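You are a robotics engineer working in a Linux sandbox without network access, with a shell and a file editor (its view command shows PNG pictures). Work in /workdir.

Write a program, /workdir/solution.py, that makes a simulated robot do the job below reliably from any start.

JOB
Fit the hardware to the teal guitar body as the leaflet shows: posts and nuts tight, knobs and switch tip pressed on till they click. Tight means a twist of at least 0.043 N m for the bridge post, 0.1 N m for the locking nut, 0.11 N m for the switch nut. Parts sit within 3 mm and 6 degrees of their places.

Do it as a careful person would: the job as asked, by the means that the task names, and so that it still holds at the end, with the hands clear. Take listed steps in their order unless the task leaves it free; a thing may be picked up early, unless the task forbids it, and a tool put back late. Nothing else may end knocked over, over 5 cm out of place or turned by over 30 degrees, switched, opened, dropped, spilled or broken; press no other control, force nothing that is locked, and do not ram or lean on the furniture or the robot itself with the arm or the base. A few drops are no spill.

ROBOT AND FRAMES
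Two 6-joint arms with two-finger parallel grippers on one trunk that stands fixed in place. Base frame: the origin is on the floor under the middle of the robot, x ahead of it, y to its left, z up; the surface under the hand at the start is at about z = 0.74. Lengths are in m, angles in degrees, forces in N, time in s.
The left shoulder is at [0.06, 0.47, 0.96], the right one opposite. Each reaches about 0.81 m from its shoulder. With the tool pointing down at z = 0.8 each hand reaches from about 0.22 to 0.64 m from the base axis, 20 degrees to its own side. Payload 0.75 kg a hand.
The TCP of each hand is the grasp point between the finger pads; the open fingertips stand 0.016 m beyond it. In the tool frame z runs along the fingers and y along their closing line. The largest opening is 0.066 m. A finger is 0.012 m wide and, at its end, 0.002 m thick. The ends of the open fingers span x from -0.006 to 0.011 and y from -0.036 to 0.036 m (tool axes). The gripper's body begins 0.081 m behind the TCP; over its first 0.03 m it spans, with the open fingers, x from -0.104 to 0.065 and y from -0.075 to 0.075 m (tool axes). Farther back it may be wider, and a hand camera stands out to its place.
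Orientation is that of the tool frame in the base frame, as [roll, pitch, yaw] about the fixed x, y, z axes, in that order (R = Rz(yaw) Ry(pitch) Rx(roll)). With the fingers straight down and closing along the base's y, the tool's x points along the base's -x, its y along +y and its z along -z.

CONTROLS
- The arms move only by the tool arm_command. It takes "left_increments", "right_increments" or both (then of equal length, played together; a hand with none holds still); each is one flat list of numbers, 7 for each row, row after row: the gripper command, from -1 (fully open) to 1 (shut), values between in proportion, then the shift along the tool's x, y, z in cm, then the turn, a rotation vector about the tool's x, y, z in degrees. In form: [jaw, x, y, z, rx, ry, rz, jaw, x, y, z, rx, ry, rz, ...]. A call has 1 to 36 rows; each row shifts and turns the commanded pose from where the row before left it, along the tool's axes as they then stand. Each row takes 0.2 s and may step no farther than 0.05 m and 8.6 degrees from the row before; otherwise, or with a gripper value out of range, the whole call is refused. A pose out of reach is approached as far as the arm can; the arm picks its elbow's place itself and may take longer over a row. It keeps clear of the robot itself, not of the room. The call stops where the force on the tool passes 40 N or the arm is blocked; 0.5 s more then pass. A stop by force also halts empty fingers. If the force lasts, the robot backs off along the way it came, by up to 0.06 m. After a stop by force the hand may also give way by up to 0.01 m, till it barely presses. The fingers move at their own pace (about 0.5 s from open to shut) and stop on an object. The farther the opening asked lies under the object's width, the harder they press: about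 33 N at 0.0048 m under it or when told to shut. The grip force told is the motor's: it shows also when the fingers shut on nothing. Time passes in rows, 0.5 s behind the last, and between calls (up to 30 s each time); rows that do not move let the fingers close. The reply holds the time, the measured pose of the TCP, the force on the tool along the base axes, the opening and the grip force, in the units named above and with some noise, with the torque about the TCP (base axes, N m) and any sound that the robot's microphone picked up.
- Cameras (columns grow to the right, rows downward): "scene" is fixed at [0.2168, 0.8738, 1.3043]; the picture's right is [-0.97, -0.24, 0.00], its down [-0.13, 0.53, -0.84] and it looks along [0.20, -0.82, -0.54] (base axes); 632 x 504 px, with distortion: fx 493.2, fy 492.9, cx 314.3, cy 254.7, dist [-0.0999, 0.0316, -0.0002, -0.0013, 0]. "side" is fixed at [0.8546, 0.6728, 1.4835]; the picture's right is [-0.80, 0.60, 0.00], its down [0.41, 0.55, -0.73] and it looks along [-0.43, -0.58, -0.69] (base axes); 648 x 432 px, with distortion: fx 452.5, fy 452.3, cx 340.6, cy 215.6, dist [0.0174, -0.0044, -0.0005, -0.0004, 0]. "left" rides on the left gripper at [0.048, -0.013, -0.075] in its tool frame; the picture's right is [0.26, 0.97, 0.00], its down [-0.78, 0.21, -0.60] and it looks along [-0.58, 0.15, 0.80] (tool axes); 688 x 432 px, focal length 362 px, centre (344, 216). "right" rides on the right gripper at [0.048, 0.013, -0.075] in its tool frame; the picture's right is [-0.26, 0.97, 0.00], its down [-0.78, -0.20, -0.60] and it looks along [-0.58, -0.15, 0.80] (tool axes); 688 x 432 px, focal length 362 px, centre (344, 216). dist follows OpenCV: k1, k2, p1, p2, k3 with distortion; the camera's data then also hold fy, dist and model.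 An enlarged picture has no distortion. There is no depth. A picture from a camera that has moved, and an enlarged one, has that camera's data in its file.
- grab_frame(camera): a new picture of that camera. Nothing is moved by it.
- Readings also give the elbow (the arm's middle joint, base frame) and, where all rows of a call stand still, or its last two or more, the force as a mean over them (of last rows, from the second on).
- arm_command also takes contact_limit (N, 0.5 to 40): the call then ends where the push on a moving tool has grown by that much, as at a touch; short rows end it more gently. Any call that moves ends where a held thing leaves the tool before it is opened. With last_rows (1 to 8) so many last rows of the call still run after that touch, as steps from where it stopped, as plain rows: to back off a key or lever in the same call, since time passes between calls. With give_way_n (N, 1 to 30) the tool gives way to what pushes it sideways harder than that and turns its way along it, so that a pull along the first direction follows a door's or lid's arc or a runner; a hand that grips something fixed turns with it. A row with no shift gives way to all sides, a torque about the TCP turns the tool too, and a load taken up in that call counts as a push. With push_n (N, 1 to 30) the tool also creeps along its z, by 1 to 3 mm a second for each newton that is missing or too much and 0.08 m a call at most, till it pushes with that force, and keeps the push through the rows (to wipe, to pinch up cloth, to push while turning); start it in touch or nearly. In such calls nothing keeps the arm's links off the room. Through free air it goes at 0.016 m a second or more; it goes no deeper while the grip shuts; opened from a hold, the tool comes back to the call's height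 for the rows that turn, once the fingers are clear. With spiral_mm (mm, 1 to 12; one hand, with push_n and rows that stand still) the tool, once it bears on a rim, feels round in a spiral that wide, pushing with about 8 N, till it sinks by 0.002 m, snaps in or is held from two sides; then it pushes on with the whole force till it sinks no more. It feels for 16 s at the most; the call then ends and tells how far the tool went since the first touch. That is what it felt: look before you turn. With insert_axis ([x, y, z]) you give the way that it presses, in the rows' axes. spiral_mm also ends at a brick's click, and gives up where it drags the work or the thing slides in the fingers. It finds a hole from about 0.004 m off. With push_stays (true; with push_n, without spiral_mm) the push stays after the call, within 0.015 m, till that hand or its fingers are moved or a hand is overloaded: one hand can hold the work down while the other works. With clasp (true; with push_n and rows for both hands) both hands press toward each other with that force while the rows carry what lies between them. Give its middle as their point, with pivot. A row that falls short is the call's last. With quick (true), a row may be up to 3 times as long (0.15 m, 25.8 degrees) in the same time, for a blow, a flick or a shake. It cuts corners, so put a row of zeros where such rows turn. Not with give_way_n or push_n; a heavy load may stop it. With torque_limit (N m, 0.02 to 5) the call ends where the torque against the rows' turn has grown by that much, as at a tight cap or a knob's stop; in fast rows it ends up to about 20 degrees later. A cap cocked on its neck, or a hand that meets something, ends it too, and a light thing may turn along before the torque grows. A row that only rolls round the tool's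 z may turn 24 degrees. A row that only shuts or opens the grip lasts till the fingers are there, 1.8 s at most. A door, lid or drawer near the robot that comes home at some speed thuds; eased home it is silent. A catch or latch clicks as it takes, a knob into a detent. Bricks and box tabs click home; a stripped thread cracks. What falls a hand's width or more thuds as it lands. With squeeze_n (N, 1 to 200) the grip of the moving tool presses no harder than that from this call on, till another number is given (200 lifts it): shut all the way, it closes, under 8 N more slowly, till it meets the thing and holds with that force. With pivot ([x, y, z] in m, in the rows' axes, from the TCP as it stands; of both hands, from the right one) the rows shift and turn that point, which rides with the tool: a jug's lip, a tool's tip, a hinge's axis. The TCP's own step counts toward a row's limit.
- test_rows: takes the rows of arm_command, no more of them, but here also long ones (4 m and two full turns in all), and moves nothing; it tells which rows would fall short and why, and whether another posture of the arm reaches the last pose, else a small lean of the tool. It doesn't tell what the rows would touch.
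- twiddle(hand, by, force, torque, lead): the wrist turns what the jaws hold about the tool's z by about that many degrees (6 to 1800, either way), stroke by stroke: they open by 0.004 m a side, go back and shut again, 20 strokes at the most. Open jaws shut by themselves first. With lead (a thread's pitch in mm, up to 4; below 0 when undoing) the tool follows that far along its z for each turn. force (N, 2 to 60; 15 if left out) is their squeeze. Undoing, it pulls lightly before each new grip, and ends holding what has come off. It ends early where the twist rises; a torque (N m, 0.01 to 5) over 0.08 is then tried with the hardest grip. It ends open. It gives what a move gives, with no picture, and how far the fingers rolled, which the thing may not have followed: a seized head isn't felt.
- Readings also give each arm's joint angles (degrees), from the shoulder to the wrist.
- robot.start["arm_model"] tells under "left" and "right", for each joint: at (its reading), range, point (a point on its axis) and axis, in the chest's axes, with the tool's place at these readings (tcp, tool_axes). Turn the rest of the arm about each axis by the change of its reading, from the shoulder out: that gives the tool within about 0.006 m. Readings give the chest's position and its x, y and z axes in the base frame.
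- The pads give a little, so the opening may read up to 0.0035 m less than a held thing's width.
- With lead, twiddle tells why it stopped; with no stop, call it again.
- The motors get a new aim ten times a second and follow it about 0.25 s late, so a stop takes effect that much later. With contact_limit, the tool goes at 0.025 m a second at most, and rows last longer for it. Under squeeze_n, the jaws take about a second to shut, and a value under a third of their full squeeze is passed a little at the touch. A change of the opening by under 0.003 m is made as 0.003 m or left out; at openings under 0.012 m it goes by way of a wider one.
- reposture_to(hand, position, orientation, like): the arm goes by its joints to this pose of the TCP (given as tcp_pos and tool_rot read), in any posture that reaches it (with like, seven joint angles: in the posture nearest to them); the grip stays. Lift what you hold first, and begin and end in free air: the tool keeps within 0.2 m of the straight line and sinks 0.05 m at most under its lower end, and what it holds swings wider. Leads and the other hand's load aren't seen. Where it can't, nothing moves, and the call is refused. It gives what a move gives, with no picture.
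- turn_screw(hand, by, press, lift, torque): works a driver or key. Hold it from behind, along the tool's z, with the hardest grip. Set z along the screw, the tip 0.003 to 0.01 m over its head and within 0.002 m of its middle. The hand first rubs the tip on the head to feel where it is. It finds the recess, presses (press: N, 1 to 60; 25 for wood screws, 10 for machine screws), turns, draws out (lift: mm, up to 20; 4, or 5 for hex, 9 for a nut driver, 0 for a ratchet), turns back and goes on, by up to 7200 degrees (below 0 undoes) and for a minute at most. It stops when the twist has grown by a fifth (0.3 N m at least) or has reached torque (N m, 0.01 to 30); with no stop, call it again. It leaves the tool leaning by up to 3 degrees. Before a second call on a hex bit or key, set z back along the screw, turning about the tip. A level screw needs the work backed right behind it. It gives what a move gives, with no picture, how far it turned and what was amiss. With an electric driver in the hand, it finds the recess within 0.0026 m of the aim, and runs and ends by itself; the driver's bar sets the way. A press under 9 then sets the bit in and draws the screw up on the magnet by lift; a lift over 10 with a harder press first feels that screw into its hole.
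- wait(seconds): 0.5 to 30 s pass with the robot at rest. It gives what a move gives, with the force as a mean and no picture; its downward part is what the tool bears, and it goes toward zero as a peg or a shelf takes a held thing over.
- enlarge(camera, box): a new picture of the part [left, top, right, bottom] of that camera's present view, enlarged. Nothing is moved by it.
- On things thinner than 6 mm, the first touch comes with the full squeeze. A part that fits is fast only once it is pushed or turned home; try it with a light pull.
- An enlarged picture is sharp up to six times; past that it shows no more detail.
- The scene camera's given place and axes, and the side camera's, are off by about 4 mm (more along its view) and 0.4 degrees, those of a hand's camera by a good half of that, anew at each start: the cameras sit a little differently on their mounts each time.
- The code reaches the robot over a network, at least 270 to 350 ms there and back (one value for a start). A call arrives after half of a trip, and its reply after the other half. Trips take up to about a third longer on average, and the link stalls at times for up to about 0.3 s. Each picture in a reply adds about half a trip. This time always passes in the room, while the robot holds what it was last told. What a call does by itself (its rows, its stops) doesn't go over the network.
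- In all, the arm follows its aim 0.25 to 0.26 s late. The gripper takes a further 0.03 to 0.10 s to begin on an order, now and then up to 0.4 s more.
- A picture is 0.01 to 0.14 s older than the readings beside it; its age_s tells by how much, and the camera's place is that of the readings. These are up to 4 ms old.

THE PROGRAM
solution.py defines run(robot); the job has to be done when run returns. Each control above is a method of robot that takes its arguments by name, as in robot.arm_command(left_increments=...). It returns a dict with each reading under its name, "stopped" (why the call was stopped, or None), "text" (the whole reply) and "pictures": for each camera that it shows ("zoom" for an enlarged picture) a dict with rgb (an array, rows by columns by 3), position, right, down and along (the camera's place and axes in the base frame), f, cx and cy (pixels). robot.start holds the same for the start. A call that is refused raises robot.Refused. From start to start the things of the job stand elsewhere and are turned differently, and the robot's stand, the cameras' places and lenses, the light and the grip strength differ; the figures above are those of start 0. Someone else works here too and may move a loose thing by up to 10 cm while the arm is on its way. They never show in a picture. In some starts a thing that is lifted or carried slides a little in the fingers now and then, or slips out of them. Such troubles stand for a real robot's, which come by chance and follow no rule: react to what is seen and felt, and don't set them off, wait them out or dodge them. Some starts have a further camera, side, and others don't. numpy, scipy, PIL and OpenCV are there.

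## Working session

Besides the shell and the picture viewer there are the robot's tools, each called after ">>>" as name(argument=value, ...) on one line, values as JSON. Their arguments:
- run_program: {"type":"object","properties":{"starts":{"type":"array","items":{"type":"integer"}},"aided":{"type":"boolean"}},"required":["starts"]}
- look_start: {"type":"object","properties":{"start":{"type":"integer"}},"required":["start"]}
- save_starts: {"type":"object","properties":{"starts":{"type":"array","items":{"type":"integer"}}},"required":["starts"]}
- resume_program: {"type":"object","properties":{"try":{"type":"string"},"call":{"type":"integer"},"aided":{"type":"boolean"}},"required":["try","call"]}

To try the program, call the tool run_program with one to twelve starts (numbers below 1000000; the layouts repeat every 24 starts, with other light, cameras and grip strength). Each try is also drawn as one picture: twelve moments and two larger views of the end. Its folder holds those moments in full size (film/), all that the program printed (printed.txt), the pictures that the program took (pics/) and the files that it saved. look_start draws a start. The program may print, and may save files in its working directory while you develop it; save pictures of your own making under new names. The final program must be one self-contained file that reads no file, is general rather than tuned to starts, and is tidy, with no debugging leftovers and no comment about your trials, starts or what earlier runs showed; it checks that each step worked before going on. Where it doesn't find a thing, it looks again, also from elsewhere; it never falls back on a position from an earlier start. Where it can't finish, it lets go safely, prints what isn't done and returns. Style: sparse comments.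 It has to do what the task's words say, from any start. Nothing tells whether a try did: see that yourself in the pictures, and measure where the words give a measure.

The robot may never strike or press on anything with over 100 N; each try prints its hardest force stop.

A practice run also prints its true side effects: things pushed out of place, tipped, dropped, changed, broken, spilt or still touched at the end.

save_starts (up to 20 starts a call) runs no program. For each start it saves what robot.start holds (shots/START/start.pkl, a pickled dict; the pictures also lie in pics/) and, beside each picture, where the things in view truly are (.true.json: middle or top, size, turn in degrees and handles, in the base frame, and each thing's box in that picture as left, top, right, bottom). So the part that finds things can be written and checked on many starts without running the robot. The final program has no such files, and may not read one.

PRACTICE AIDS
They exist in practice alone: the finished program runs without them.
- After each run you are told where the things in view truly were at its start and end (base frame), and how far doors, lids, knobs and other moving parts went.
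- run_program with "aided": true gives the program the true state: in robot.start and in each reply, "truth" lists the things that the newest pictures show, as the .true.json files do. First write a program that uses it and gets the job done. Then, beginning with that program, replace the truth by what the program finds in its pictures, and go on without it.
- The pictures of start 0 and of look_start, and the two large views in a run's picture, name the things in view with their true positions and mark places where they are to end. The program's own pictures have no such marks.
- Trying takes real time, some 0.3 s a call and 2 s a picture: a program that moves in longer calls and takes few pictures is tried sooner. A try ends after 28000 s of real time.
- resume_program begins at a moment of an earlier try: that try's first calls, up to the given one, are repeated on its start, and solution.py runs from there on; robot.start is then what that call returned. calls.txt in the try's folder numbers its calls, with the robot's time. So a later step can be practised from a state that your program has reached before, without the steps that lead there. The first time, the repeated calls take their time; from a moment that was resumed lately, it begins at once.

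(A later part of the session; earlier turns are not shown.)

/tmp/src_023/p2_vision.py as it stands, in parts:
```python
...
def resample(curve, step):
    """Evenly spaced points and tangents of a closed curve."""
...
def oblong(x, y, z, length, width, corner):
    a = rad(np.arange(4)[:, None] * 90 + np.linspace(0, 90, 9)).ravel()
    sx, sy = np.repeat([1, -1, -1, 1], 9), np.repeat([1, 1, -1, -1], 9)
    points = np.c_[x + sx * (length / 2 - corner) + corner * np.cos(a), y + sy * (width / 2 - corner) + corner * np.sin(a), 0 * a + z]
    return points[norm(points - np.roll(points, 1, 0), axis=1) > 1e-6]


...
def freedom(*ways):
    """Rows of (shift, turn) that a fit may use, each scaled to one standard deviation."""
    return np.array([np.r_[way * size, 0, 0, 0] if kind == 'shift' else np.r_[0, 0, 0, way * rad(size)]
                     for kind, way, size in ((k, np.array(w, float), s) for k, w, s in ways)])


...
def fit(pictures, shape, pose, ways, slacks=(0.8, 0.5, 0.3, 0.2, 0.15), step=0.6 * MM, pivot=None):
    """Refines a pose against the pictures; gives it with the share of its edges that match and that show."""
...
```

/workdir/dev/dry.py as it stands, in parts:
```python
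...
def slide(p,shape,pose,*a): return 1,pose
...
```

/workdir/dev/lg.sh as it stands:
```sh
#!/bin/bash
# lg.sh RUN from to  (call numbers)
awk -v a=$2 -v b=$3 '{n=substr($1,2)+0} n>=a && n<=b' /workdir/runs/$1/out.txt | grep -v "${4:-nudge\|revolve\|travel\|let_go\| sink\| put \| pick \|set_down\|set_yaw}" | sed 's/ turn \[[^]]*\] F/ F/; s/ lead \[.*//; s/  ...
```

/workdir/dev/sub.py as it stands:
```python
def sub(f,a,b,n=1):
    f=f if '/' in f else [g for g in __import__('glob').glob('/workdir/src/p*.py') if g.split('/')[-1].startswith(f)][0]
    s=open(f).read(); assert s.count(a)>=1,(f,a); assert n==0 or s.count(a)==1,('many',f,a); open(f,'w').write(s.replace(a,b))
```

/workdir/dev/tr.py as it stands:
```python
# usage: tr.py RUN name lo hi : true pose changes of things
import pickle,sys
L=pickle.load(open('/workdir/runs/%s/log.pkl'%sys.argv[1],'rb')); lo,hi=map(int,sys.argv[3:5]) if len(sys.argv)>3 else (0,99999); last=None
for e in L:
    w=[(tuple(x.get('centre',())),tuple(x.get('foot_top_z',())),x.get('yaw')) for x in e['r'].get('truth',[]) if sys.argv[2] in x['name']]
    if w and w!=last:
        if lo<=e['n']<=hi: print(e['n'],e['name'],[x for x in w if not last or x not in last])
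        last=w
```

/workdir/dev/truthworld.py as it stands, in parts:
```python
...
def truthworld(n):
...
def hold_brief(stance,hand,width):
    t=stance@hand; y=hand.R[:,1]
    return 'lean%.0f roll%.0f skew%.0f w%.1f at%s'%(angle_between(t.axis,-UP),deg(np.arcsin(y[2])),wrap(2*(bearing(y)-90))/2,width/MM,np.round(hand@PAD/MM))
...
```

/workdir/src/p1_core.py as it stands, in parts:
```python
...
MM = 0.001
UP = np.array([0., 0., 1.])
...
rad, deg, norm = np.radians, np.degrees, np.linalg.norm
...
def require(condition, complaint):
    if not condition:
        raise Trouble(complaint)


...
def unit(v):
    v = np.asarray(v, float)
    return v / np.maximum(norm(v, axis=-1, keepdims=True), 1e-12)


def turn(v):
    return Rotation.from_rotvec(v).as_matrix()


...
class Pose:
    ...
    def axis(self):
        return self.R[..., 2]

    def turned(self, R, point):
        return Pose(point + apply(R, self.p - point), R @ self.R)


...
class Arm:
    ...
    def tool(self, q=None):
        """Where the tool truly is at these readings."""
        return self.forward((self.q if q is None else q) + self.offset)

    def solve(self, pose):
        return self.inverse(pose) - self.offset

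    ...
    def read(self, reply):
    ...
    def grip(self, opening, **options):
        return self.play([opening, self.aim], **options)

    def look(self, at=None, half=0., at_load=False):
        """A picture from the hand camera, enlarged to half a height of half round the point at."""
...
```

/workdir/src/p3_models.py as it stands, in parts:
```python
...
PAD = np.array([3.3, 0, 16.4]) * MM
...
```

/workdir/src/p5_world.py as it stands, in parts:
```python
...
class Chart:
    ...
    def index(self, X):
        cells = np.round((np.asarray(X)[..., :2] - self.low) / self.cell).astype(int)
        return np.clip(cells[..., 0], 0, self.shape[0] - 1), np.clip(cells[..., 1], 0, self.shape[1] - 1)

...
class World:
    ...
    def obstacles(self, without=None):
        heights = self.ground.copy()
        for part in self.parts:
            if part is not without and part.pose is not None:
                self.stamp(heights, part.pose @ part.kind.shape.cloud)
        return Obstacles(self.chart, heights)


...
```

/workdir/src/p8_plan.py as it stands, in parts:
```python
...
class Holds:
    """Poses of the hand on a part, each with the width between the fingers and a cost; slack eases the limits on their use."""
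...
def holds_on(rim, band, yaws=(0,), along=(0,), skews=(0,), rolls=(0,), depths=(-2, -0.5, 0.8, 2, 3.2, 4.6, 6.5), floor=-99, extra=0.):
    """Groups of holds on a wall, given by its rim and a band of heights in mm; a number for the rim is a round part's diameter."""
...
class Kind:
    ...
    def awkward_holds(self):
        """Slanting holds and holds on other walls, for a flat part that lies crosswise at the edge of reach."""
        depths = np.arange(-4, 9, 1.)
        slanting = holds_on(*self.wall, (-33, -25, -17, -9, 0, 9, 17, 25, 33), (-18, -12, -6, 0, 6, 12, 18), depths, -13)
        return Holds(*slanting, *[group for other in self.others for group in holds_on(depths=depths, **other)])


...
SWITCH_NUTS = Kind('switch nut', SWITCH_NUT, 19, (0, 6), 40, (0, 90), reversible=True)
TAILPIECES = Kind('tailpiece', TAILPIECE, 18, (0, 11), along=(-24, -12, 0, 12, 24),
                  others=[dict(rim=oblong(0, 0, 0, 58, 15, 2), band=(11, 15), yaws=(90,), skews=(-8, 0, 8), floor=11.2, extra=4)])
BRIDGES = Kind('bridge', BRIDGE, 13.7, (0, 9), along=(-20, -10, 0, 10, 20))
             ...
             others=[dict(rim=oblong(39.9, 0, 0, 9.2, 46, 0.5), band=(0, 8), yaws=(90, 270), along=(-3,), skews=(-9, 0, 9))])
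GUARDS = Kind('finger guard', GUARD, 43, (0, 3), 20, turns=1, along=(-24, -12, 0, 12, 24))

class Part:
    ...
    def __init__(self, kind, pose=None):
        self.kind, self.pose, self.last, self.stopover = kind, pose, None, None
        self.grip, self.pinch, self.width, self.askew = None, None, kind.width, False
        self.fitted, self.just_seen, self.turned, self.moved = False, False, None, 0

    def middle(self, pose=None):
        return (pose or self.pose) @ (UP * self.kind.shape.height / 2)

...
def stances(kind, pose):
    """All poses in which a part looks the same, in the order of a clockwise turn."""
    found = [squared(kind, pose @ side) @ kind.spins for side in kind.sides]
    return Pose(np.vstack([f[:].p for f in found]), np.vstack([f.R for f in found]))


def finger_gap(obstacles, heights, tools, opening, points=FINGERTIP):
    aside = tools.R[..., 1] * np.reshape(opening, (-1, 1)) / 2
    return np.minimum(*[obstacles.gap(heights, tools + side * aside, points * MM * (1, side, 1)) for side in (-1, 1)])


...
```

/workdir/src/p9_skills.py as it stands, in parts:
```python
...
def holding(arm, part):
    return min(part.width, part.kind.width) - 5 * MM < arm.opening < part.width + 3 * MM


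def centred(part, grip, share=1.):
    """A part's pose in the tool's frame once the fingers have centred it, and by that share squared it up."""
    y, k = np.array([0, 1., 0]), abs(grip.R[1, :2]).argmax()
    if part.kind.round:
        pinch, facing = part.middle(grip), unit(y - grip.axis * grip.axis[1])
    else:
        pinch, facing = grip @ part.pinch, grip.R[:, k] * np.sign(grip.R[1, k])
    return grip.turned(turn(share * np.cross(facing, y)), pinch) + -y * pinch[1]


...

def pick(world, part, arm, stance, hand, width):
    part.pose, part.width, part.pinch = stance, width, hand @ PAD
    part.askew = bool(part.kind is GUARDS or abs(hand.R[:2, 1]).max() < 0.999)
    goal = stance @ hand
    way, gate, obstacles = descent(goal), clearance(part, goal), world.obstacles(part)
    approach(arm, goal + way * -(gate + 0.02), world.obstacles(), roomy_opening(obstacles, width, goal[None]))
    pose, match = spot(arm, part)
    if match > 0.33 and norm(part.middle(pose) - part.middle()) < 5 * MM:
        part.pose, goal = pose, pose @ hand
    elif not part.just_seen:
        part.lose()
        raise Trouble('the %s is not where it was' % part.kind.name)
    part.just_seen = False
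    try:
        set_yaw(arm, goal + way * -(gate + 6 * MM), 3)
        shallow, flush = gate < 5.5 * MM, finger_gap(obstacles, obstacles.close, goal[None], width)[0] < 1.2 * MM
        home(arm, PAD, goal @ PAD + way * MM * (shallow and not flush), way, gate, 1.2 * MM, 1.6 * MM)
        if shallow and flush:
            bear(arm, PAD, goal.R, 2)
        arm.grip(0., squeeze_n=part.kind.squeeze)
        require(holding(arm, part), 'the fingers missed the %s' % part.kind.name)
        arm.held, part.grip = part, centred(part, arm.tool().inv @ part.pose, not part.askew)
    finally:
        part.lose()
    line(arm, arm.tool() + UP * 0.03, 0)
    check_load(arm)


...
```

```bash
cd /workdir; dev/lg.sh 028_start10 207 420 | cut -c1-170; dev/lg.sh 028_start18 0 50 | cut -c1-170
```

```text
[210 372s] spot 0s (P[ 693.9 -326.7 752.8] t0.0 y-100.9, 0.7714) s0 was P[ 694.4 -325.1 753.1] t0.0 y-100.8
[213 378s] home 3s miss [ 0.83 2.13 -0.25]
[216 382s] check_load 0s 0.4741 s1 grip [-1.53 1.56 -0.75] axis [-0.6 -0.04 -0.8 ] q[ 3. 57. 57. 42. 46. -75.] open 42.9 sq 18
[216 382s] plan_place 0s Place(P[414.8 -29.8 797.4] t0.0 y-89.5) 
[220 388s] aim_by 6s [0.15 0.19 0. ] s3
[221 388s] check_load 0s 0.6284 s4 grip [-2.11 0.84 0.38] axis [-0.6 -0.05 -0.8 ] q[ 40. 24. 112. 63. 30. -101.] open 42.9 sq 18
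[230 404s] home 10s miss [ 0.55 -0.56 -0.34]
[233 408s] bear 2.0 got [ 0.04 0.2 -0.11] z 804.4 F [-2.2 -3.6 3.5]
[234 409s] bear 4.5 got [ 0.34 0.39 -0.12] z 804.3 F [-3.3 -2.7 7.4]
[234 409s] settle 2s 0.006905 
[236 412s] stir 3s False 
[238 415s] lift_off 3s 
[242 419s] aim_by 4s [0.24 0.62 0. ] s6
[243 419s] check_load 0s 0.6424 s7 grip [-3.33 0.85 1.1 ] axis [-0.59 -0.05 -0.81] q[ 40. 24. 113. 63. 29. -101.] open 42.9 sq 18
[246 427s] home 3s miss [ 0.14 -0.49 -0.29]
[249 431s] bear 2.0 got [0.31 0.44 0.08] z 804.2 F [-2.3 -1.3 2.9]
[250 432s] bear 4.5 got [ 0.05 0.48 -0.02] z 804.2 F [-4.4 -2.6 6.5]
[250 432s] settle 2s 0.006866 
[252 435s] stir 3s False 
[254 438s] lift_off 3s 
[258 442s] aim_by 4s [-0.08 0.21 0. ] s9
[259 442s] check_load 0s 0.668 s10 grip [-4.86 0.85 1.9 ] axis [-0.58 -0.05 -0.82] q[ 40. 24. 113. 61. 30. -100.] open 42.9 sq 18
[261 447s] recover 5s 
[261 447s] plan_place 0s Place(P[414.8 -29.8 797.4] t0.0 y-89.5) 
[265 450s] aim_by 3s [0.07 0.47 0. ] s12
[266 450s] check_load 0s 0.7036 s13 grip [-6.16 0.82 3. ] axis [-0.58 -0.05 -0.81] q[ 41. 24. 113. 59. 29. -98.] open 42.9 sq 18
[274 464s] home 9s miss [ 0.35 -0.09 -0.23]
[278 469s] bear 2.0 got [-0.28 -0.08 0. ] z 804.3 F [-3. -2. 3.4]
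[279 471s] bear 4.5 got [ 0.09 -0.11 -0.12] z 804.2 F [-3.8 -3.8 7. ]
[279 471s] settle 2s 0.006798 
[282 476s] stir 6s False 
[284 479s] lift_off 3s 
[288 483s] aim_by 4s [0.12 0.45 0. ] s15
[289 483s] check_load 0s 0.7486 s16 grip [-6.98 0.88 3.45] axis [-0.58 -0.04 -0.81] q[ 41. 24. 111. 59. 30. -97.] open 42.9 sq 18
[299 500s] home 12s miss [ 0.2 -0.11 -0.77]
[302 504s] bear 2.0 got [ 0.55 1.04 -0.15] z 803.9 F [-3.6 -2.6 4.1]
[303 505s] bear 4.5 got [ 0.25 0.38 -0.03] z 803.8 F [-3.8 -3.9 7.5]
[303 505s] settle 3s 0.006477 
[306 510s] stir 5s False 
[308 513s] lift_off 3s 
[312 517s] aim_by 4s [0.18 0.76 0. ] s18
[313 517s] check_load 0s 0.7487 s19 grip [-7.21 0.97 3.32] axis [-0.57 -0.04 -0.82] q[ 41. 24. 111. 58. 30. -96.] open 42.9 sq 17
[319 528s] home 7s miss [ 0.16 -0.11 -0.68]
[323 534s] bear 2.0 got [0.8 0.87 0.13] z 804.3 F [-1.1 -0.4 1.4]
[324 535s] bear 4.5 got [ 0.35 0.44 -0.37] z 803.9 F [1.6 0.1 8.4]
[324 535s] settle 2s 0.006569 
[327 540s] stir 6s False 
[329 543s] lift_off 3s 
[333 547s] aim_by 4s [-0.1 0.13 0. ] s21
[334 547s] check_load 0s 0.7468 s22 grip [-7.33 1.08 3.18] axis [-0.57 -0.04 -0.82] q[ 41. 24. 111. 56. 30. -93.] open 42.9 sq 18
[342 561s] home 9s miss [ 0.17 0.3 -0.45]
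[345 564s] bear 2.0 got [ 0.1 0.11 -0. ] z 804.2 F [-3.1 -2.3 4.8]
[346 566s] bear 4.5 got [-0.05 0.36 -0.07] z 804.1 F [-4. -3.3 6.7]
[346 566s] settle 3s 0.006743 
[348 569s] stir 3s False 
[350 572s] lift_off 3s 
[352 576s] recover 4s 
[352 576s] plan_place 0s Place(P[414.8 -29.8 797.4] t0.0 y-89.5) 
[356 580s] aim_by 4s [0.21 0.45 0. ] s24
[357 580s] check_load 0s 0.7511 s25 grip [-7.4 1.09 3.04] axis [-0.57 -0.05 -0.82] q[ 42. 24. 111. 57. 29. -94.] open 42.9 sq 18
[362 590s] home 5s miss [-0.16 0.1 0.48]
[365 594s] settle 0s 0.007009 
[367 597s] stir 3s False 
[369 600s] lift_off 3s 
[373 604s] aim_by 4s [-0.02 0.51 0. ] s27
[374 604s] check_load 0s 0.738 s28 grip [-7.16 1.12 3.12] axis [-0.58 -0.05 -0.82] q[ 42. 24. 111. 56. 28. -93.] open 42.9 sq 17
[380 615s] home 6s miss [-0.08 -0.15 -0.44]
[384 620s] bear 2.0 got [ 0.31 0.06 -0.09] z 804.1 F [-3.3 -2.3 4. ]
[385 622s] bear 4.5 got [0.12 0.88 0.02] z 804.1 F [-4. -3.8 8. ]
[385 622s] settle 2s 0.006768 
[388 627s] stir 5s False 
[390 630s] lift_off 3s 
[394 634s] aim_by 4s [-0.07 0.14 0. ] s30
[395 634s] check_load 0s 0.8893 s31 grip [-8.75 1.14 4.27] axis [-0.57 -0.04 -0.82] q[ 41. 24. 112. 59. 29. -96.] open 42.9 sq 17
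[398 641s] home 3s miss [-0.51 -0.07 -0.26]
[402 646s] bear 2.0 got [-0.06 -0.17 -0.22] z 802.6 F [-5.6 -5.9 5.3]
[403 648s] bear 4.5 got [-0.06 -0.57 -0.71] z 801.9 F [1.8 1. 0.9]
[404 649s] bear 2.0 got [-0.24 0.06 -0.29] z 801.6 F [1.2 0.2 0.9]
[405 650s] bear 4.5 got [-0.56 -0.2 -0.83] z 800.8 F [0.7 0.7 0.2]
[406 651s] bear 2.0 got [-0.43 -0.56 -0.44] z 800.3 F [-0.3 0.8 0.2]
[407 653s] bear 4.5 got [-0.15 -0.24 -1.8 ] z 798.5 F [2.1 1.5 1.7]
[408 654s] bear 2.0 got [ 0.15 0.35 -1.66] z 796.9 F [-3.3 -2.5 2.6]
[408 654s] settle 9s -0.0005063 
[411 658s] spot 0s (P[414.5 -28.9 797. ] t0.0 y-89.3, 0.9234) s32 was P[414.7 -29.7 797.4] t0.0 y-89.5
[411 658s] fit_part 317s 
[4 8s] ===== GUARDS
[4 8s] plan_take 0s (right, P[ 709.3 -402.5 755.1] t0.0 y-83.9, P[ 9.7 -3.8 9.6] t142.1 y151.6, 0.05671) finger guard
[7 27s] spot 0s (P[ 709.5 -403. 754.2] t0.0 y-84.1, 0.8738) s0 was P[ 709.3 -402.5 755.1] t0.0 y-83.9
[11 35s] home 5s miss [-0.32 -0.51 0.09]
[14 39s] check_load 0s 0.5039 s1 grip [-3.02 -2.06 -2.47] axis [ 0.62 -0.02 -0.78] q[-5. 63. 46. 41. 56. 93.] open 41.1 sq 17
[14 39s] plan_place 0s Place(P[ 414.6 -133.2 797. ] t0.0 y-90.1) 
[18 45s] aim_by 6s [ 0.31 -0.29 0. ] s3
[19 45s] check_load 0s 0.6907 s4 grip [-5.92 -1.65 -5.51] axis [ 0.61 0.04 -0.79] q[29. 32. 99. 56. 37. 85.] open 41.1 sq 17
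[21 51s] recover 6s 
[21 51s] plan_place 0s Place(P[ 414.6 -133.2 797. ] t0.0 y-90.1) 
[25 54s] aim_by 3s [ 0.32 -0.43 0. ] s6
[26 54s] check_load 0s 0.8989 s7 grip [-6.45 -1.48 -6.11] axis [ 0.6 0.12 -0.79] q[ 30. 32. 100. 56. 33. 84.] open 41.1 sq 18
[37 71s] home 13s miss [-0.08 0.23 0.43]
[41 77s] bear 2.0 got [-0.31 0.08 -0.73] z 797.4 F [-4.2 -2.7 3. ]
[41 77s] settle 1s 0.0004017 
[45 82s] spot 0s (P[ 415.4 -133.1 797.9] t0.0 y-90.0, 0.8236) s8 was P[ 414.9 -133.6 797. ] t0.0 y-90.1
[45 82s] fit_part 74s 
```

```bash
cd /workdir; dev/lg.sh 028_start12 200 470 | grep -v "(array" | cut -c1-170; cat dev/ov.py; python dev/ov.py 028_start1 2 0.9 0 1 2 3
```

```text
[254 465s] bridge post None
[254 465s] ===== GUARDS
[254 465s] plan_take 0s (right, P[ 689.4 -300.4 754.7] t0.0 y-50.2, P[-5.7 -0.9 11.9] t135.0 y-163.0, 0.05125) finger guard
[257 482s] spot 0s (P[ 689.7 -300.5 754.6] t0.0 y-50.4, 0.9109) s0 was P[ 689.4 -300.4 754.7] t0.0 y-50.2
[261 489s] home 4s miss [-1.02 0.37 -0.41]
[264 492s] check_load 0s 0.2054 s1 grip [ 3.24 -0.77 -4.86] axis [-0.7 -0.01 -0.71] q[ 26. 61. 51. -50. 54. 85.] open 39.0 sq 19
[264 492s] plan_place 0s Place(P[ 452. -292. 740.8] t0.0 y-112.5) 
[266 500s] aim_by 7s [0. 0. 0.] s1
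[267 500s] check_load 0s 0.2947 s2 grip [ 3.24 -0.77 -4.86] axis [-0.7 -0.01 -0.71] q[ 38. 49. 78. -32. 88. 145.] open 39.0 sq 19
[270 505s] home 3s miss [ 0.23 0.83 -0.22]
[277 514s] spot 0s (P[ 452.1 -292.1 740.7] t0.0 y-111.9, 0.01219) s3 was P[ 452. -292. 740.8] t0.0 y-112.5
[283 531s] confirm 18s 
[308 578s] examine 26s 
[322 599s] examine 21s 
[337 624s] examine 25s 
[349 639s] examine 15s 
[349 639s] hunt 86s 
[440 802s] examine 38s 
[440 802s] hunt 38s 
[440 802s] search 288s 
[440 802s] plan_take 0s (right, P[ 451.4 -320.8 740.9] t0.0 y-92.4, P[-1.1 0.5 18.7] t172.5 y-0.0, 0.04317) finger guard
[444 811s] spot 0s (P[ 451.7 -320.6 740.9] t0.0 y-92.7, 0.5932) s94 was P[ 451.4 -320.8 740.9] t0.0 y-92.4
[448 818s] home 4s miss [1.51 0.56 0.72]
[451 822s] check_load 0s 0.8385 s95 grip [-3.08 -0.4 -4.12] axis [-0.23 0.12 -0.97] q[ 18. 28. 106. 8. 44. -75.] open 41.9 sq 18
[451 822s] plan_place 0s Place(P[417.6 -29. 797.8] t0.0 y-89.8) 
[455 827s] aim_by 5s [0.09 0.07 0. ] s97
[456 827s] check_load 0s 0.9063 s98 grip [-1.96 -0.2 -4.58] axis [-0.22 0.13 -0.97] q[ 41. 47. 62. 14. 69. -54.] open 41.9 sq 18
[460 835s] home 4s miss [-0.03 -0.28 -0.28]
[465 842s] settle 0s 0.0003282 
[468 847s] spot 0s (P[417.2 -28.7 797.7] t0.0 y-89.6, 0.9098) s99 was P[417.7 -28.9 797.8] t0.0 y-89.8
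[468 847s] fit_part 382s 
# ov.py RUN cols scale idx...   (idx 'n' raw with r suffix)
exec(open('/workdir/dev/off.py').read())
def shape_of(n): return Above(shape_of(n[0]),n[1]) if isinstance(n,tuple) else globals()[n]
def load_shot(run,i):
    s=pickle.load(open(run+'/shots.pkl','rb'))[i]; f=glob.glob('%s/s%03d_*'%(run,i))[0]
    p=Picture(cv2.imread(f)[:,:,::-1].copy(),s['f'],s['c'],Pose(s['p'],s['R'])); p.__dict__.update({k:v for k,v in s.items() if k not in('p','R','tool')}); p.tool=Pose(*s['tool']); return p
if __name__=='__main__':
    run='/workdir/runs/'+sys.argv[1]; ims=[]
    for a in sys.argv[4:]:
        i=int(a.rstrip('r')); p=load_shot(run,i); im=draw(p); im=np.uint8(255*(im/255)**.7); t=''
        if p.__dict__.get('fits') and not a.endswith('r'):
            f=max(p.fits,key=lambda f:f[3]); t='%.2f %.2f'%(f[3],f[4])
            if f[0]: draw(p,shape_of(f[0]),Pose(f[1],f[2]),im,step=1.2e-3)
            cs,_=cv2.findContours(p.free(),cv2.RETR_LIST,cv2.CHAIN_APPROX_SIMPLE); cv2.drawContours(im,cs,-1,(255,0,255),1)
        cv2.putText(im,'%d %s %s'%(i,p.name,t),(5,20),0,.7,(0,255,255),2); ims.append(im)
    grid(ims,int(sys.argv[2]),float(sys.argv[3]))
```

View /workdir/pics/t.png

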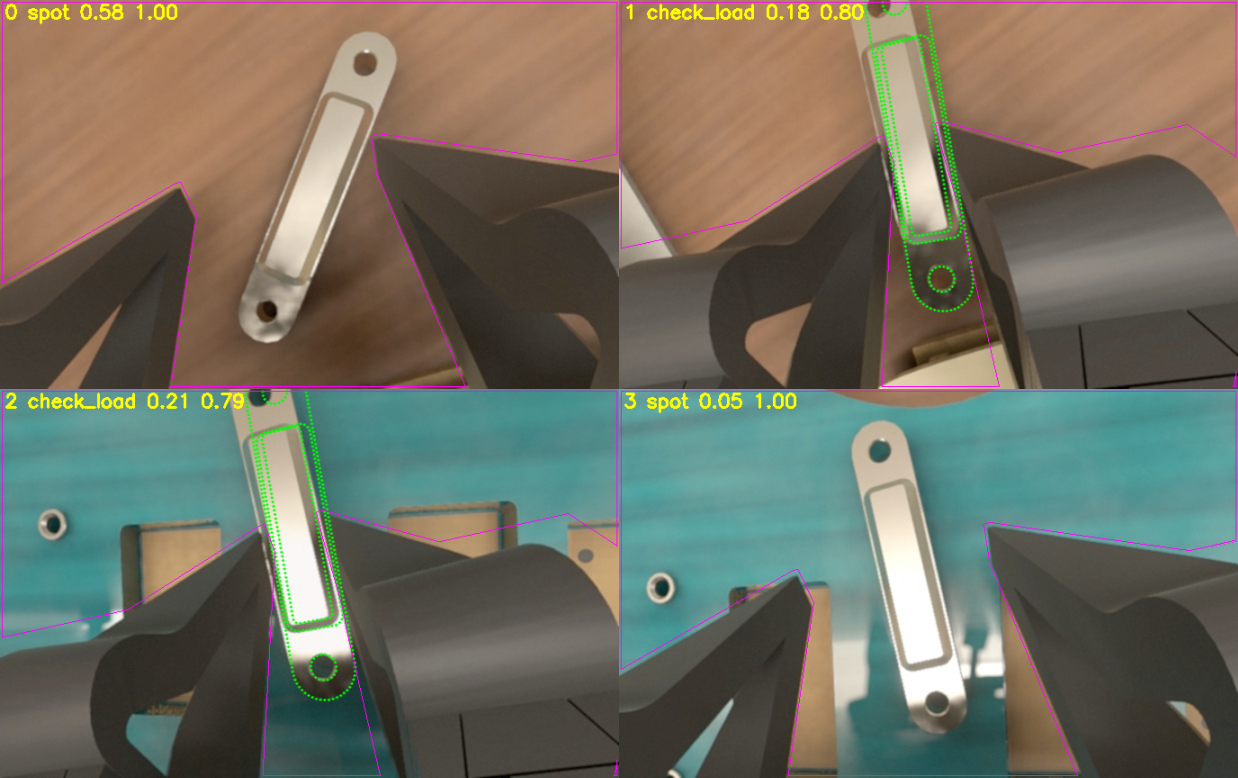

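```bash
cd /workdir; sleep 1; python dev/ov.py 028_start10 3 0.65 1 4 7 13 22 31 ; cp pics/t.png pics/t2.png; python dev/ov.py 028_start12 2 0.8 0 1 2 3; cp pics/t.png pics/t3.png;  python dev/ov.py 028_start1 2 0.9 0 1 2 3; python dev/tr.py 028_start10 "finger guard" 205 415 | tail -40
```

```text
363 arm_command [((0.416, -0.03, 0.807), (0.805, 0.809), -91.0)]
364 arm_command [((0.417, -0.029, 0.807), (0.805, 0.808), -91.0)]
365 arm_command [((0.418, -0.027, 0.807), (0.804, 0.809), -91.0)]
366 arm_command [((0.417, -0.027, 0.806), (0.805, 0.808), -90.0)]
367 arm_command [((0.418, -0.027, 0.807), (0.804, 0.809), -91.0)]
369 arm_command [((0.418, -0.029, 0.82), (0.818, 0.823), -91.0)]
370 arm_command [((0.355, -0.079, 0.817), (0.813, 0.82), -90.0)]
371 reposture_to [((0.354, -0.08, 0.816), (0.813, 0.82), -90.0)]
375 arm_command [((0.415, -0.032, 0.815), (0.813, 0.818), -90.0)]
376 arm_command [((0.416, -0.032, 0.81), (0.807, 0.812), -91.0)]
377 arm_command [((0.416, -0.03, 0.808), (0.805, 0.81), -91.0)]
378 arm_command [((0.415, -0.03, 0.808), (0.806, 0.81), -91.0)]
379 arm_command [((0.414, -0.03, 0.808), (0.805, 0.81), -91.0)]
380 arm_command [((0.415, -0.03, 0.809), (0.806, 0.811), -91.0)]
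381 arm_command [((0.416, -0.03, 0.809), (0.807, 0.812), -91.0)]
382 arm_command [((0.415, -0.03, 0.809), (0.807, 0.812), -91.0)]
383 arm_command [((0.415, -0.03, 0.806), (0.805, 0.808), -91.0)]
384 arm_command [((0.415, -0.029, 0.806), (0.805, 0.808), -91.0)]
385 arm_command [((0.415, -0.029, 0.806), (0.804, 0.808), -90.0)]
386 arm_command [((0.415, -0.028, 0.806), (0.805, 0.808), -89.0)]
387 arm_command [((0.418, -0.028, 0.807), (0.804, 0.809), -91.0)]
388 arm_command [((0.418, -0.027, 0.806), (0.805, 0.808), -90.0)]
389 arm_command [((0.418, -0.026, 0.807), (0.805, 0.809), -90.0)]
390 arm_command [((0.419, -0.027, 0.821), (0.819, 0.824), -90.0)]
391 arm_command [((0.354, -0.081, 0.817), (0.815, 0.819), -90.0)]
392 reposture_to [((0.353, -0.082, 0.817), (0.815, 0.819), -90.0)]
396 arm_command [((0.415, -0.033, 0.815), (0.813, 0.817), -90.0)]
397 arm_command [((0.415, -0.034, 0.809), (0.807, 0.811), -91.0)]
398 arm_command [((0.416, -0.033, 0.809), (0.807, 0.811), -91.0)]
399 arm_command [((0.416, -0.032, 0.807), (0.804, 0.809), -91.0)]
400 arm_command [((0.416, -0.032, 0.806), (0.804, 0.808), -91.0)]
401 arm_command [((0.416, -0.032, 0.806), (0.803, 0.808), -91.0)]
402 arm_command [((0.416, -0.032, 0.805), (0.803, 0.807), -90.0)]
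403 arm_command [((0.415, -0.033, 0.805), (0.803, 0.806), -90.0)]
404 arm_command [((0.415, -0.033, 0.804), (0.803, 0.806), -90.0)]
405 arm_command [((0.415, -0.033, 0.803), (0.802, 0.805), -90.0)]
406 arm_command [((0.415, -0.034, 0.803), (0.801, 0.804), -90.0)]
407 arm_command [((0.415, -0.034, 0.801), (0.799, 0.803), -90.0)]
408 arm_command [((0.415, -0.034, 0.799), (0.798, 0.801), -90.0)]
409 arm_command [((0.414, -0.034, 0.799), (0.798, 0.801), -90.0)]
```

View /workdir/pics/t3.png

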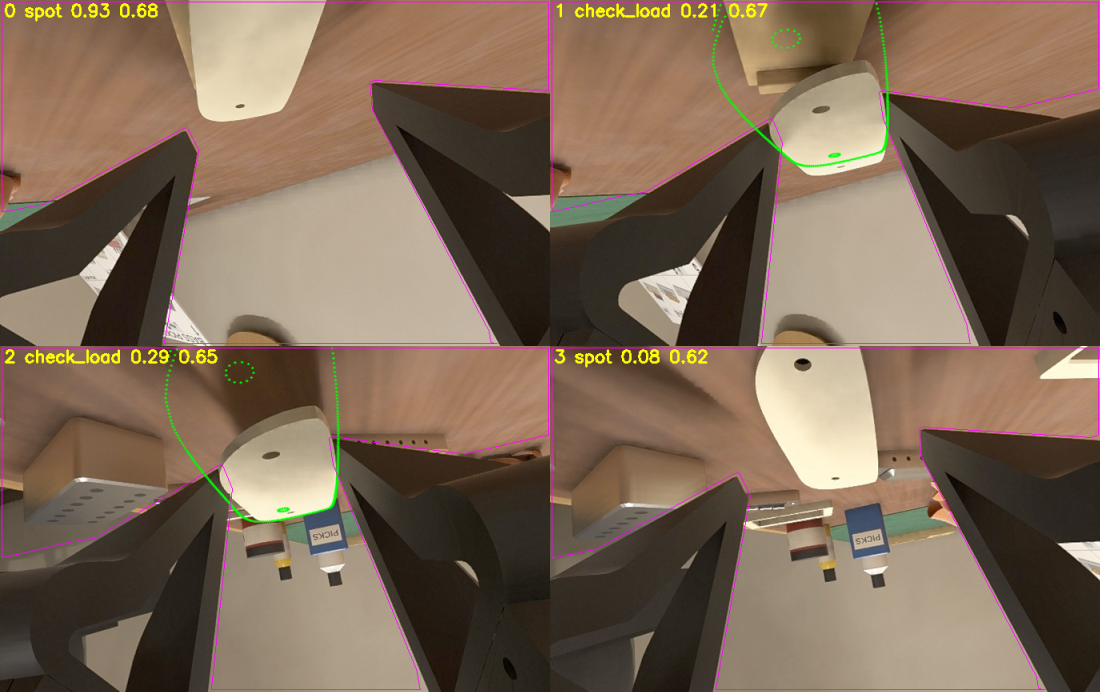

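```bash
cd /workdir; cat src/p2_vision.py
```

```text
# ---------------------------------------------------------------- edge models

class Turned:
    """A solid of revolution, from its outline of (radius, height) in mm, walked with the inside on the left."""

    def __init__(self, outline, faint=()):
        self.outline = np.array(outline, float) * MM
        self.faint, self.cache = faint, {}
        self.radius, self.height = self.outline.max(0)
        self.solid = np.zeros((600, 250), np.uint8)
        cv2.fillPoly(self.solid, [np.round(self.outline * 1e4 + [10, 100]).astype(np.int32)], 1)
        self.solid[:, :11] = self.solid[:, 11:12]
        self.solid = cv2.erode(self.solid, np.ones((3, 3), np.uint8))
        r, z = resample(self.outline, 0.7 * MM)[0].T
        self.cloud = np.vstack([circle(0, 0, z, r, 8 + int(9000 * r)) for r, z in zip(r, z)])
        self.corners = np.vstack([circle(0, 0, z, r, 12) for r, z in cv2.convexHull(np.float32(self.outline))[:, 0] if r > 0])

    def edges(self, eye, step):
        """Points and tangents of the creases and silhouettes that show from eye."""
        eye = eye - UP * self.height / 2
        key = tilt, far, step = 4 * round(deg(np.arctan2(np.hypot(*eye[:2]), eye[2])) / 4), round(np.log2(norm(eye))), step
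        if key not in self.cache:
            self.cache[key] = self.trace(about(1, rad(tilt)) @ UP * 2. ** far + UP * self.height / 2, step)
        return self.cache[key] @ about(2, -np.arctan2(eye[1], eye[0]))

    def trace(self, eye, step):
        points, tangents = [], []
        for i, ((r, z), (r1, z1)) in enumerate(zip(self.outline, np.roll(self.outline, -1, 0))):
            if r > 0 and i not in self.faint:
                a = np.linspace(0, 2 * np.pi, max(8, int(2 * np.pi * r / step)), endpoint=False)
                points.append(np.c_[r * np.cos(a), r * np.sin(a), np.full(len(a), z)])
                tangents.append(np.c_[-np.sin(a), np.cos(a), 0 * a])
            if z1 - z > 0.9 * MM and r > 0:
                c = (r + (r1 - r) / (z1 - z) * (eye[2] - z)) / max(norm(eye[:2]), 1e-6)
                n = max(1, int(np.hypot(r1 - r, z1 - z) / step))
                for side in (-1, 1) if abs(c) < 1 else ():
                    out = heading(bearing(eye) + side * deg(np.arccos(c)))
                    foot, along = out * r + UP * z, out * (r1 - r) + UP * (z1 - z)
                    points.append(foot + along * (np.arange(n)[:, None] + 0.5) / n)
                    tangents.append(np.tile(unit(along), (n, 1)))
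        edges = np.array([np.vstack(points), np.vstack(tangents)])
        return edges[:, ~self.hides(edges[0], eye)]

    def hides(self, points, eye):
        march = np.r_[0.2, 0.4, 0.7, np.arange(1, 36, 0.7)] * MM
        X = points[:, None] + unit(eye - points)[:, None] * march[:, None]
        r = np.clip(np.hypot(X[..., 0], X[..., 1]) * 1e4 + 10.5, 0, 249).astype(int)
        return self.solid[np.clip(X[..., 2] * 1e4 + 100.5, 0, 599).astype(int), r].any(1)


class Drawn:
    """Closed curves that show from above, in mm; walls are counter-clockwise curves that show where they face the eye."""

    def __init__(self, *curves, walls=()):
        self.curves, self.walls, self.cache = curves, walls, {}

    def edges(self, eye, step):
        if step not in self.cache:
            found = [(*resample(np.array(c) * MM, step), i >= len(self.curves)) for i, c in enumerate([*self.curves, *self.walls])]
            self.cache[step] = [np.concatenate(a) for a in zip(*[(p, t, np.full(len(p), wall)) for p, t, wall in found])]
        points, tangents, wall = self.cache[step]
        seen = ~wall | (np.sum(np.cross(tangents, UP) * unit(eye - points), 1) > 0.1)
        return points[seen], tangents[seen]


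class Flat(Drawn):
    """A flat part: its outline at the top, further tiers of its body, and other curves that show on it."""

    def __init__(self, outline, *marks, tiers=(), walls=()):
        super().__init__(outline, *tiers, *marks, walls=walls)
        tops = [np.array(c) * MM for c in (outline, *tiers)]
        self.radius, self.height = norm(tops[0][:, :2], axis=1).max(), tops[-1][0, 2]
        self.cloud = np.vstack([filled(c) for c in tops])
        rim = resample(tops[0], 6 * MM)[0]
        self.corners = np.vstack([rim, rim * (1, 1, 0), *tops[1:]])


class Group:
    """Shapes at their places, in mm."""

    def __init__(self, *members):
        self.members = [(shape, np.array(at, float) * MM) for shape, at in members]

    def edges(self, eye, step):
        found = []
        for shape, at in self.members:
            points, tangents = shape.edges(eye - at, step)
            edges = np.c_[points + at, tangents]
            for other, there in self.members:
                if isinstance(other, Turned) and there is not at and norm((there - at)[:2]) < 10 * MM:
                    edges = edges[~other.hides(edges[:, :3] - there, eye - there)]
            found.append(edges)
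        return np.split(np.vstack(found), 2, 1)


class Above:
    """What shows of a shape above a height in mm."""

    def __init__(self, shape, z):
        self.shape, self.z = shape, z * MM

    def edges(self, eye, step):
        edges = np.array(self.shape.edges(eye, step))
        return edges[:, edges[0, :, 2] > self.z]


def resample(curve, step):
    """Evenly spaced points and tangents of a closed curve."""
    closed = np.vstack([curve, curve[:1]])
    run = np.r_[0, np.cumsum(norm(np.diff(closed, axis=0), axis=1))]
    n = max(6, int(run[-1] / step))
    s = (np.arange(n) + 0.5) * run[-1] / n
    i = np.searchsorted(run, s) - 1
    along = unit(closed[i + 1] - closed[i])
    return closed[i] + along * (s - run[i])[:, None], along


def filled(curve, step=0.7 * MM):
    """Points that cover the inside of a level curve."""
    low = curve.min(0)
    cells = np.round((curve - low)[:, 1::-1] / step).astype(np.int32)
    inside = np.argwhere(cv2.fillPoly(np.zeros(cells.max(0)[::-1] + 1, np.uint8), [cells], 1))
    return low + np.c_[inside, 0 * inside[:, 0]] * step


def level(points, z):
    return np.c_[np.array(points, float)[:, :2], np.full(len(points), z)]


def circle(x, y, z, r, n=32):
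    a = np.linspace(0, 2 * np.pi, n, endpoint=False)
    return np.c_[x + r * np.cos(a), y + r * np.sin(a), 0 * a + z]


def oblong(x, y, z, length, width, corner):
    a = rad(np.arange(4)[:, None] * 90 + np.linspace(0, 90, 9)).ravel()
    sx, sy = np.repeat([1, -1, -1, 1], 9), np.repeat([1, 1, -1, -1], 9)
    points = np.c_[x + sx * (length / 2 - corner) + corner * np.cos(a), y + sy * (width / 2 - corner) + corner * np.sin(a), 0 * a + z]
    return points[norm(points - np.roll(points, 1, 0), axis=1) > 1e-6]


# ---------------------------------------------------------------- fitting

def edge_strength(tensor, nx, ny):
    across = tensor[..., 0] * nx * nx + 2 * tensor[..., 1] * nx * ny + tensor[..., 2] * ny * ny
    along = tensor[..., 0] + tensor[..., 2] - across
    return np.maximum(np.sqrt(np.maximum(across, 0)) - 1.5 * np.sqrt(np.maximum(along, 0)), 0)


def saturate(strength):
    return strength ** 2 / (strength ** 2 + 5.)


def outline_in(picture, shape, pose, step):
    """The model's edge points in the room and in the picture, with their normals there."""
    points, tangents = shape.edges(pose.inv @ picture.pose.p, step)
    X = pose @ points
    uv = picture.project(X)
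    t = unit(picture.project(X + tangents @ pose.R.T * 1e-4) - uv)
    return X, uv, np.c_[t[:, 1], -t[:, 0]]


def probe(picture, shape, pose, slack, step, within=1.):
    """Seeks the nearest picture edge across each model edge; gives its distance and how well it matches."""
    small = picture.shrunk(slack / 1.6 / picture.grain(pose.p))
    X, uv, n = outline_in(small, shape, pose, step)
    seen = small.sees(X) & (norm(X - picture.pose.p, axis=1) < within)
    X, uv, n = X[seen], uv[seen], n[seen]
    if len(X) < 6:
        return None
    grain = (X - small.pose.p) @ small.pose.axis / small.f
    spread = max(slack / np.median(grain), 0.7)
    offsets = np.linspace(-3, 3, 19) * spread
    taps = (uv[:, None] + n[:, None] * offsets[:, None]).astype(np.float32)
    s = edge_strength(cv2.remap(small.tensor, taps, None, cv2.INTER_LINEAR), n[:, :1], n[:, 1:])
    a, b, c = s[:, :-2], s[:, 1:-1], s[:, 2:]
    d = offsets[1:-1] + spread / 3 * np.clip(0.5 * (a - c) / np.minimum(a - 2 * b + c, -1e-6), -0.5, 0.5)
    match = saturate(b) * ((b >= a) & (b >= c)) * np.exp(-0.5 * (d / spread) ** 2)
    i = np.arange(len(X)), match.argmax(1)
    across = n @ small.pose.R[:, :2].T
    rays = X - small.pose.p
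    slope = across - small.pose.axis * (np.sum(across * rays, 1) / (rays @ small.pose.axis))[:, None]
    return X, slope, d[i] * grain, match[i], seen.mean()


def freedom(*ways):
    """Rows of (shift, turn) that a fit may use, each scaled to one standard deviation."""
    return np.array([np.r_[way * size, 0, 0, 0] if kind == 'shift' else np.r_[0, 0, 0, way * rad(size)]
                     for kind, way, size in ((k, np.array(w, float), s) for k, w, s in ways)])


def level_freedom(shift=0.01, height=0., yaw=0.):
    return freedom(('shift', (1, 0, 0), shift), ('shift', (0, 1, 0), shift), ('shift', UP, height), ('turn', UP, yaw))


def fit(pictures, shape, pose, ways, slacks=(0.8, 0.5, 0.3, 0.2, 0.15), step=0.6 * MM, pivot=None):
    """Refines a pose against the pictures; gives it with the share of its edges that match and that show."""
    start, x = pose, np.zeros(len(ways))
    pivot = start.p if pivot is None else pivot
    for slack in [*slacks, slacks[-1]]:
        found = [f for f in (probe(p, shape, pose, slack * MM, step) for p in pictures) if f]
        if not found:
            return start, 0., 0.
        X, slope, d, match = (np.concatenate([f[k] for f in found]) for k in range(4))
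        A = np.c_[slope, np.cross(X - pivot - (x @ ways)[:3], slope)] @ ways.T
        dx = np.zeros(len(ways))
        for _ in range(3):
            w = match / (1 + ((d - A @ dx) / (0.6 * slack * MM)) ** 2) / (2 * slack * MM) ** 2
            dx = np.linalg.solve(A.T * w @ A + np.eye(len(ways)), A.T @ (w * d) - x)
        x += dx
        move = x @ ways
        pose = start.turned(turn(move[3:]), pivot) + move[:3]
    return pose, float(match.mean()), float(np.mean([f[4] for f in found]))


def responses(small):
    """For twelve directions, how much more of an edge each pixel shows than its surroundings."""
    if 'responses' not in small.levels:
        maps = np.float32([saturate(edge_strength(small.tensor, np.cos(a), np.sin(a))) for a in np.arange(12) * np.pi / 12])
        maps = np.where(small.free() > 0, maps - cv2.blur(maps.mean(0), (7, 7)), np.float32(0.12))
        small.levels['responses'] = np.pad(maps, ((0, 0), (100, 100), (100, 100)), constant_values=0.05)
    return small.levels['responses']


def scores(small, uv, normals, r):
    """The summed response under these edge pixels, for each shift of up to r pixels."""
    windows = np.lib.stride_tricks.sliding_window_view(responses(small), (2 * r + 1,) * 2, (1, 2))
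    u, v = np.clip(np.round(uv).astype(int) + 100 - r, 0, np.array(windows.shape[2:0:-1]) - 1).T
    return windows[np.round(np.arctan2(normals[:, 1], normals[:, 0]) * 12 / np.pi).astype(int) % 12, v, u].sum(0)


def slide(picture, shape, pose, reach, grain=0.45 * MM, step=1. * MM):
    """Slides the model's picture about by up to reach; gives the best score and the pose on the same level."""
    small = picture.shrunk(grain / picture.grain(pose.p))
    X, uv, n = outline_in(small, shape, pose, step)
    r = int(min(reach / small.grain(pose.p), 48)) + 1
    _, best, _, at = cv2.minMaxLoc(scores(small, uv, n, r))
    middle = X.mean(0)
    moved = small.on_level(small.project(middle) + at - r, middle[2])
    return best / len(X), pose + (moved - middle)
```

```bash
cd /workdir; cat > /tmp/e.py <<'E'
exec(open('/workdir/dev/sub.py').read())
s=open('/workdir/src/p9_skills.py').read()
a=s.index('def centred('); b=s.index('def pick(')
new='''def centred(part, grip, share=1., slip=0.):
    """A part's pose in the tool's frame once the fingers have centred it and by that share squared it up, after a slip along its length."""
    y, k = np.array([0, 1., 0]), abs(grip.R[1, :2]).argmax()
    if part.kind.round:
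        pinch, facing = part.middle(grip), unit(y - grip.axis * grip.axis[1])
    else:
        pinch, facing = part.pinch + (slip, 0, 0), grip.R[:, k] * np.sign(grip.R[1, k])
        if part.across:
            rim = resample(part.kind.shape.curves[0] * MM, MM)[0]
            walls = rim[np.argsort(abs(rim[:, 0] - pinch[0]))[:12], 1]
            pinch[1] += share * ((walls.max() + walls.min()) / 2 - pinch[1])
            facing = grip.R[:, 1] * np.sign(grip.R[1, 1])
        grip += grip.R[:, 0] * -slip
        pinch = grip @ pinch
    swing = np.cross(facing, y)
    return grip.turned(turn(share * unit(swing) * np.arcsin(min(norm(swing), 1))), pinch) + -y * pinch[1]


def check_load(arm):
    """Measures how the part sits between the fingers."""
    part, shape = arm.held, arm.held.kind.shape
    require(holding(arm, part), 'the %s is not in the hand' % part.kind.name)
    picture = arm.look(part.middle(arm.tool() @ part.grip), shape.radius + 0.008, at_load=True)
    (x, y, z), pivot, loose = picture.tool.R.T, picture.tool @ (PAD - UP * 3 * MM), 5 if part.askew else 1
    ways = freedom(('shift', x, 2 * MM), ('shift', y, 0.3 * MM * loose), ('shift', z, 1.5 * MM),
                   ('turn', x, 0.8 * loose), ('turn', y, 4), ('turn', z, 0.4 * loose))
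    found = []

    def consider(pose, doubt):
        pose, match, _ = fit([picture], shape, pose, ways, (2, 1.4) * part.askew + (1, 0.7, 0.5, 0.3, 0.2), pivot=pivot)
        found.append((pose, match - doubt))
        found.sort(key=lambda f: -f[1])

    for share in (0, 0.35, 0.7, 1) if part.askew else (1,):
        consider(picture.tool @ centred(part, part.grip, share), 0)
    for swing, slip in itertools.product((0, -12, 12, -25, 25, -45, 45), (0,) if part.kind.round else (0, -0.016, 0.016, -0.03, 0.03)):
        if found[0][1] < (0.45 if slip else 0.55):
            pose = (picture.tool @ centred(part, part.grip, 1, slip)).turned(turn(y * rad(swing)), pivot)
            moved, ray = slide(picture, shape, pose, 0.008)[1].p - pose.p, unit(pose.p - picture.pose.p)
            consider(pose + (moved - y * (moved @ y) - ray * (moved @ ray)), abs(swing) / 400 + abs(slip) + 0.03)
    pose = found[0][0]
    for slip in () if part.kind.round else np.array([-10, -6.5, -3, 3, 6.5, 10]) * MM:
        consider(pose + pose.R[:, 0] * slip, 0.02 + 3 * abs(slip))
    pose, match = found[0]
    part.grip = picture.tool.inv @ pose if match > 0.33 else centred(part, part.grip)
    part.pinch = part.grip.inv @ (PAD - UP * 3 * MM)
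    return match


'''
open('/workdir/src/p9_skills.py','w').write(s[:a]+new+s[b:])
sub('p9',"""    part.askew = bool(part.kind is GUARDS or abs(hand.R[:2, 1]).max() < 0.999)
""","""    part.askew, part.across = bool(part.kind is GUARDS or abs(hand.R[:2, 1]).max() < 0.999), abs(hand.R[1, 1]) > 0.4
""")
sub('p9',"""        arm.held, part.grip = part, centred(part, arm.tool().inv @ part.pose, not part.askew)
""","""        arm.held, part.grip = part, centred(part, arm.tool().inv @ part.pose, not part.askew)
        part.width = arm.opening + MM if part.askew and not part.kind.round else width
""")
sub('p8',"self.grip, self.pinch, self.width, self.askew = None, None, kind.width, False","self.grip, self.pinch, self.width, self.askew, self.across = None, None, kind.width, False, True")
sub('p8',"(-33, -25, -17, -9, 0, 9, 17, 25, 33)","np.arange(-56, 57, 8)")
sub('p8',""", along=(-24, -12, 0, 12, 24),
                  others=[dict(rim=oblong(0, 0, 0, 58, 15, 2), band=(11, 15), yaws=(90,), skews=(-8, 0, 8), floor=11.2, extra=4)])""",""", along=(-24, -12, 0, 12, 24))""")
E
python /tmp/e.py; export OMP_NUM_THREADS=1; (time python dev/truthworld.py 20 1 17 > /tmp/tw1.txt 2>&1) & (time python dev/truthworld.py 18 10 12 19 > /tmp/tw2.txt 2>&1); wait; cat /tmp/tw1.txt /tmp/tw2.txt
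```

```text
20 tailpiece d0.723 ang87 NO PLAN
1 tailpiece d0.664 ang72 r lean38 roll0 skew32 w31.0 at[-1.  2.  6.] room6 -> [512. -24. 789.] 7+1s | l lean30 roll0 skew0 w18.0 at[-12.   0.   5.] room15 -> SEAT 0+0s lean30
17 tailpiece d0.670 ang62 r lean45 roll0 skew-24 w28.1 at[4. 3. 8.] room7 -> [436.  12. 789.] 7+1s | l lean23 roll0 skew0 w18.0 at[1. 0. 4.] room13 -> SEAT 0+0s lean23
19 pickup ring d0.686 ang86 r lean38 roll0 skew90 w9.2 at[40.  4.  5.] room11 -> [ 460. -312.  740.] 10+1s | r lean8 roll0 skew0 w46.0 at[0. 0. 3.] room25 -> SEAT 0+0s lean8
real	0m50.569s
user	0m48.839s
sys	0m1.142s

real	1m20.743s
user	1m17.041s
sys	0m2.076s
```

```bash
cd /workdir; cat > /tmp/t.py <<'E'
exec(open('/workdir/dev/truthworld.py').read().split("if __name__")[0])
w=truthworld(20); arm=w.bot.right
part=[p for p in w.parts if p.kind is TAILPIECES][0]; ob=w.obstacles(part)
for skew in (40,48,56,59):
  for sg in (1,-1):
    h=Holds(*holds_on(TAILPIECES.wall[0],(0,11),(0,),(-36,-24,-12,0,12,24,36),(sg*skew,),(-18,-12,-6,0,6,12,18),np.arange(-4,9,1.),-13))
    if not len(h.costs): print(skew,'none'); continue
    tools=stances(TAILPIECES,part.pose)[:,None]@h.hands; q=arm.solve(tools)
    tips=np.array([finger_gap(ob,ob.close,tools[k],h.widths+5*MM) for k in range(2)])
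    room=np.where(tips>-MM,arm.room(q),-99); k,g=np.unravel_index(room.argmax(),room.shape)
    print(sg*skew,len(h.costs),'room %.1f'%room[k,g],np.round(deg(q[k,g])),hold_brief(stances(TAILPIECES,part.pose)[k],h.hands[g],h.widths[g]))
E
OMP_NUM_THREADS=1 python /tmp/t.py
```

```text
40 7473 room -4.8 [ 16.  75.  31. -45.  44.  91.] lean48 roll18 skew40 w23.5 at[-39.  -1.   9.]
-40 7478 room -10.8 [ -1.  81.  11.  29.  77. 119.] lean31 roll-6 skew-40 w34.5 at[-31.   3.   8.]
48 7086 room 1.0 [ 15.  70.  43. -46.  33. -91.] lean48 roll-18 skew48 w25.8 at[38.  2.  8.]
-48 7100 room -4.0 [-6. 75. 33. 45. 41. 90.] lean48 roll18 skew-48 w26.1 at[38. -2.  8.]
56 6092 room 2.0 [  14.   68.   45.  -42.   31. -105.] lean46 roll-12 skew56 w29.2 at[37.  3.  8.]
-56 6105 room 1.1 [-4. 69. 44. 45. 31. 95.] lean48 roll18 skew-56 w27.8 at[37. -3.  8.]
59 4004 room 3.2 [  13.   67.   47.  -40.   28. -109.] lean46 roll-12 skew59 w29.8 at[36.  3.  8.]
-59 4003 room 1.2 [  2.  69.  43.  38.  30. 111.] lean46 roll12 skew-59 w42.0 at[-29.   3.   9.]
```

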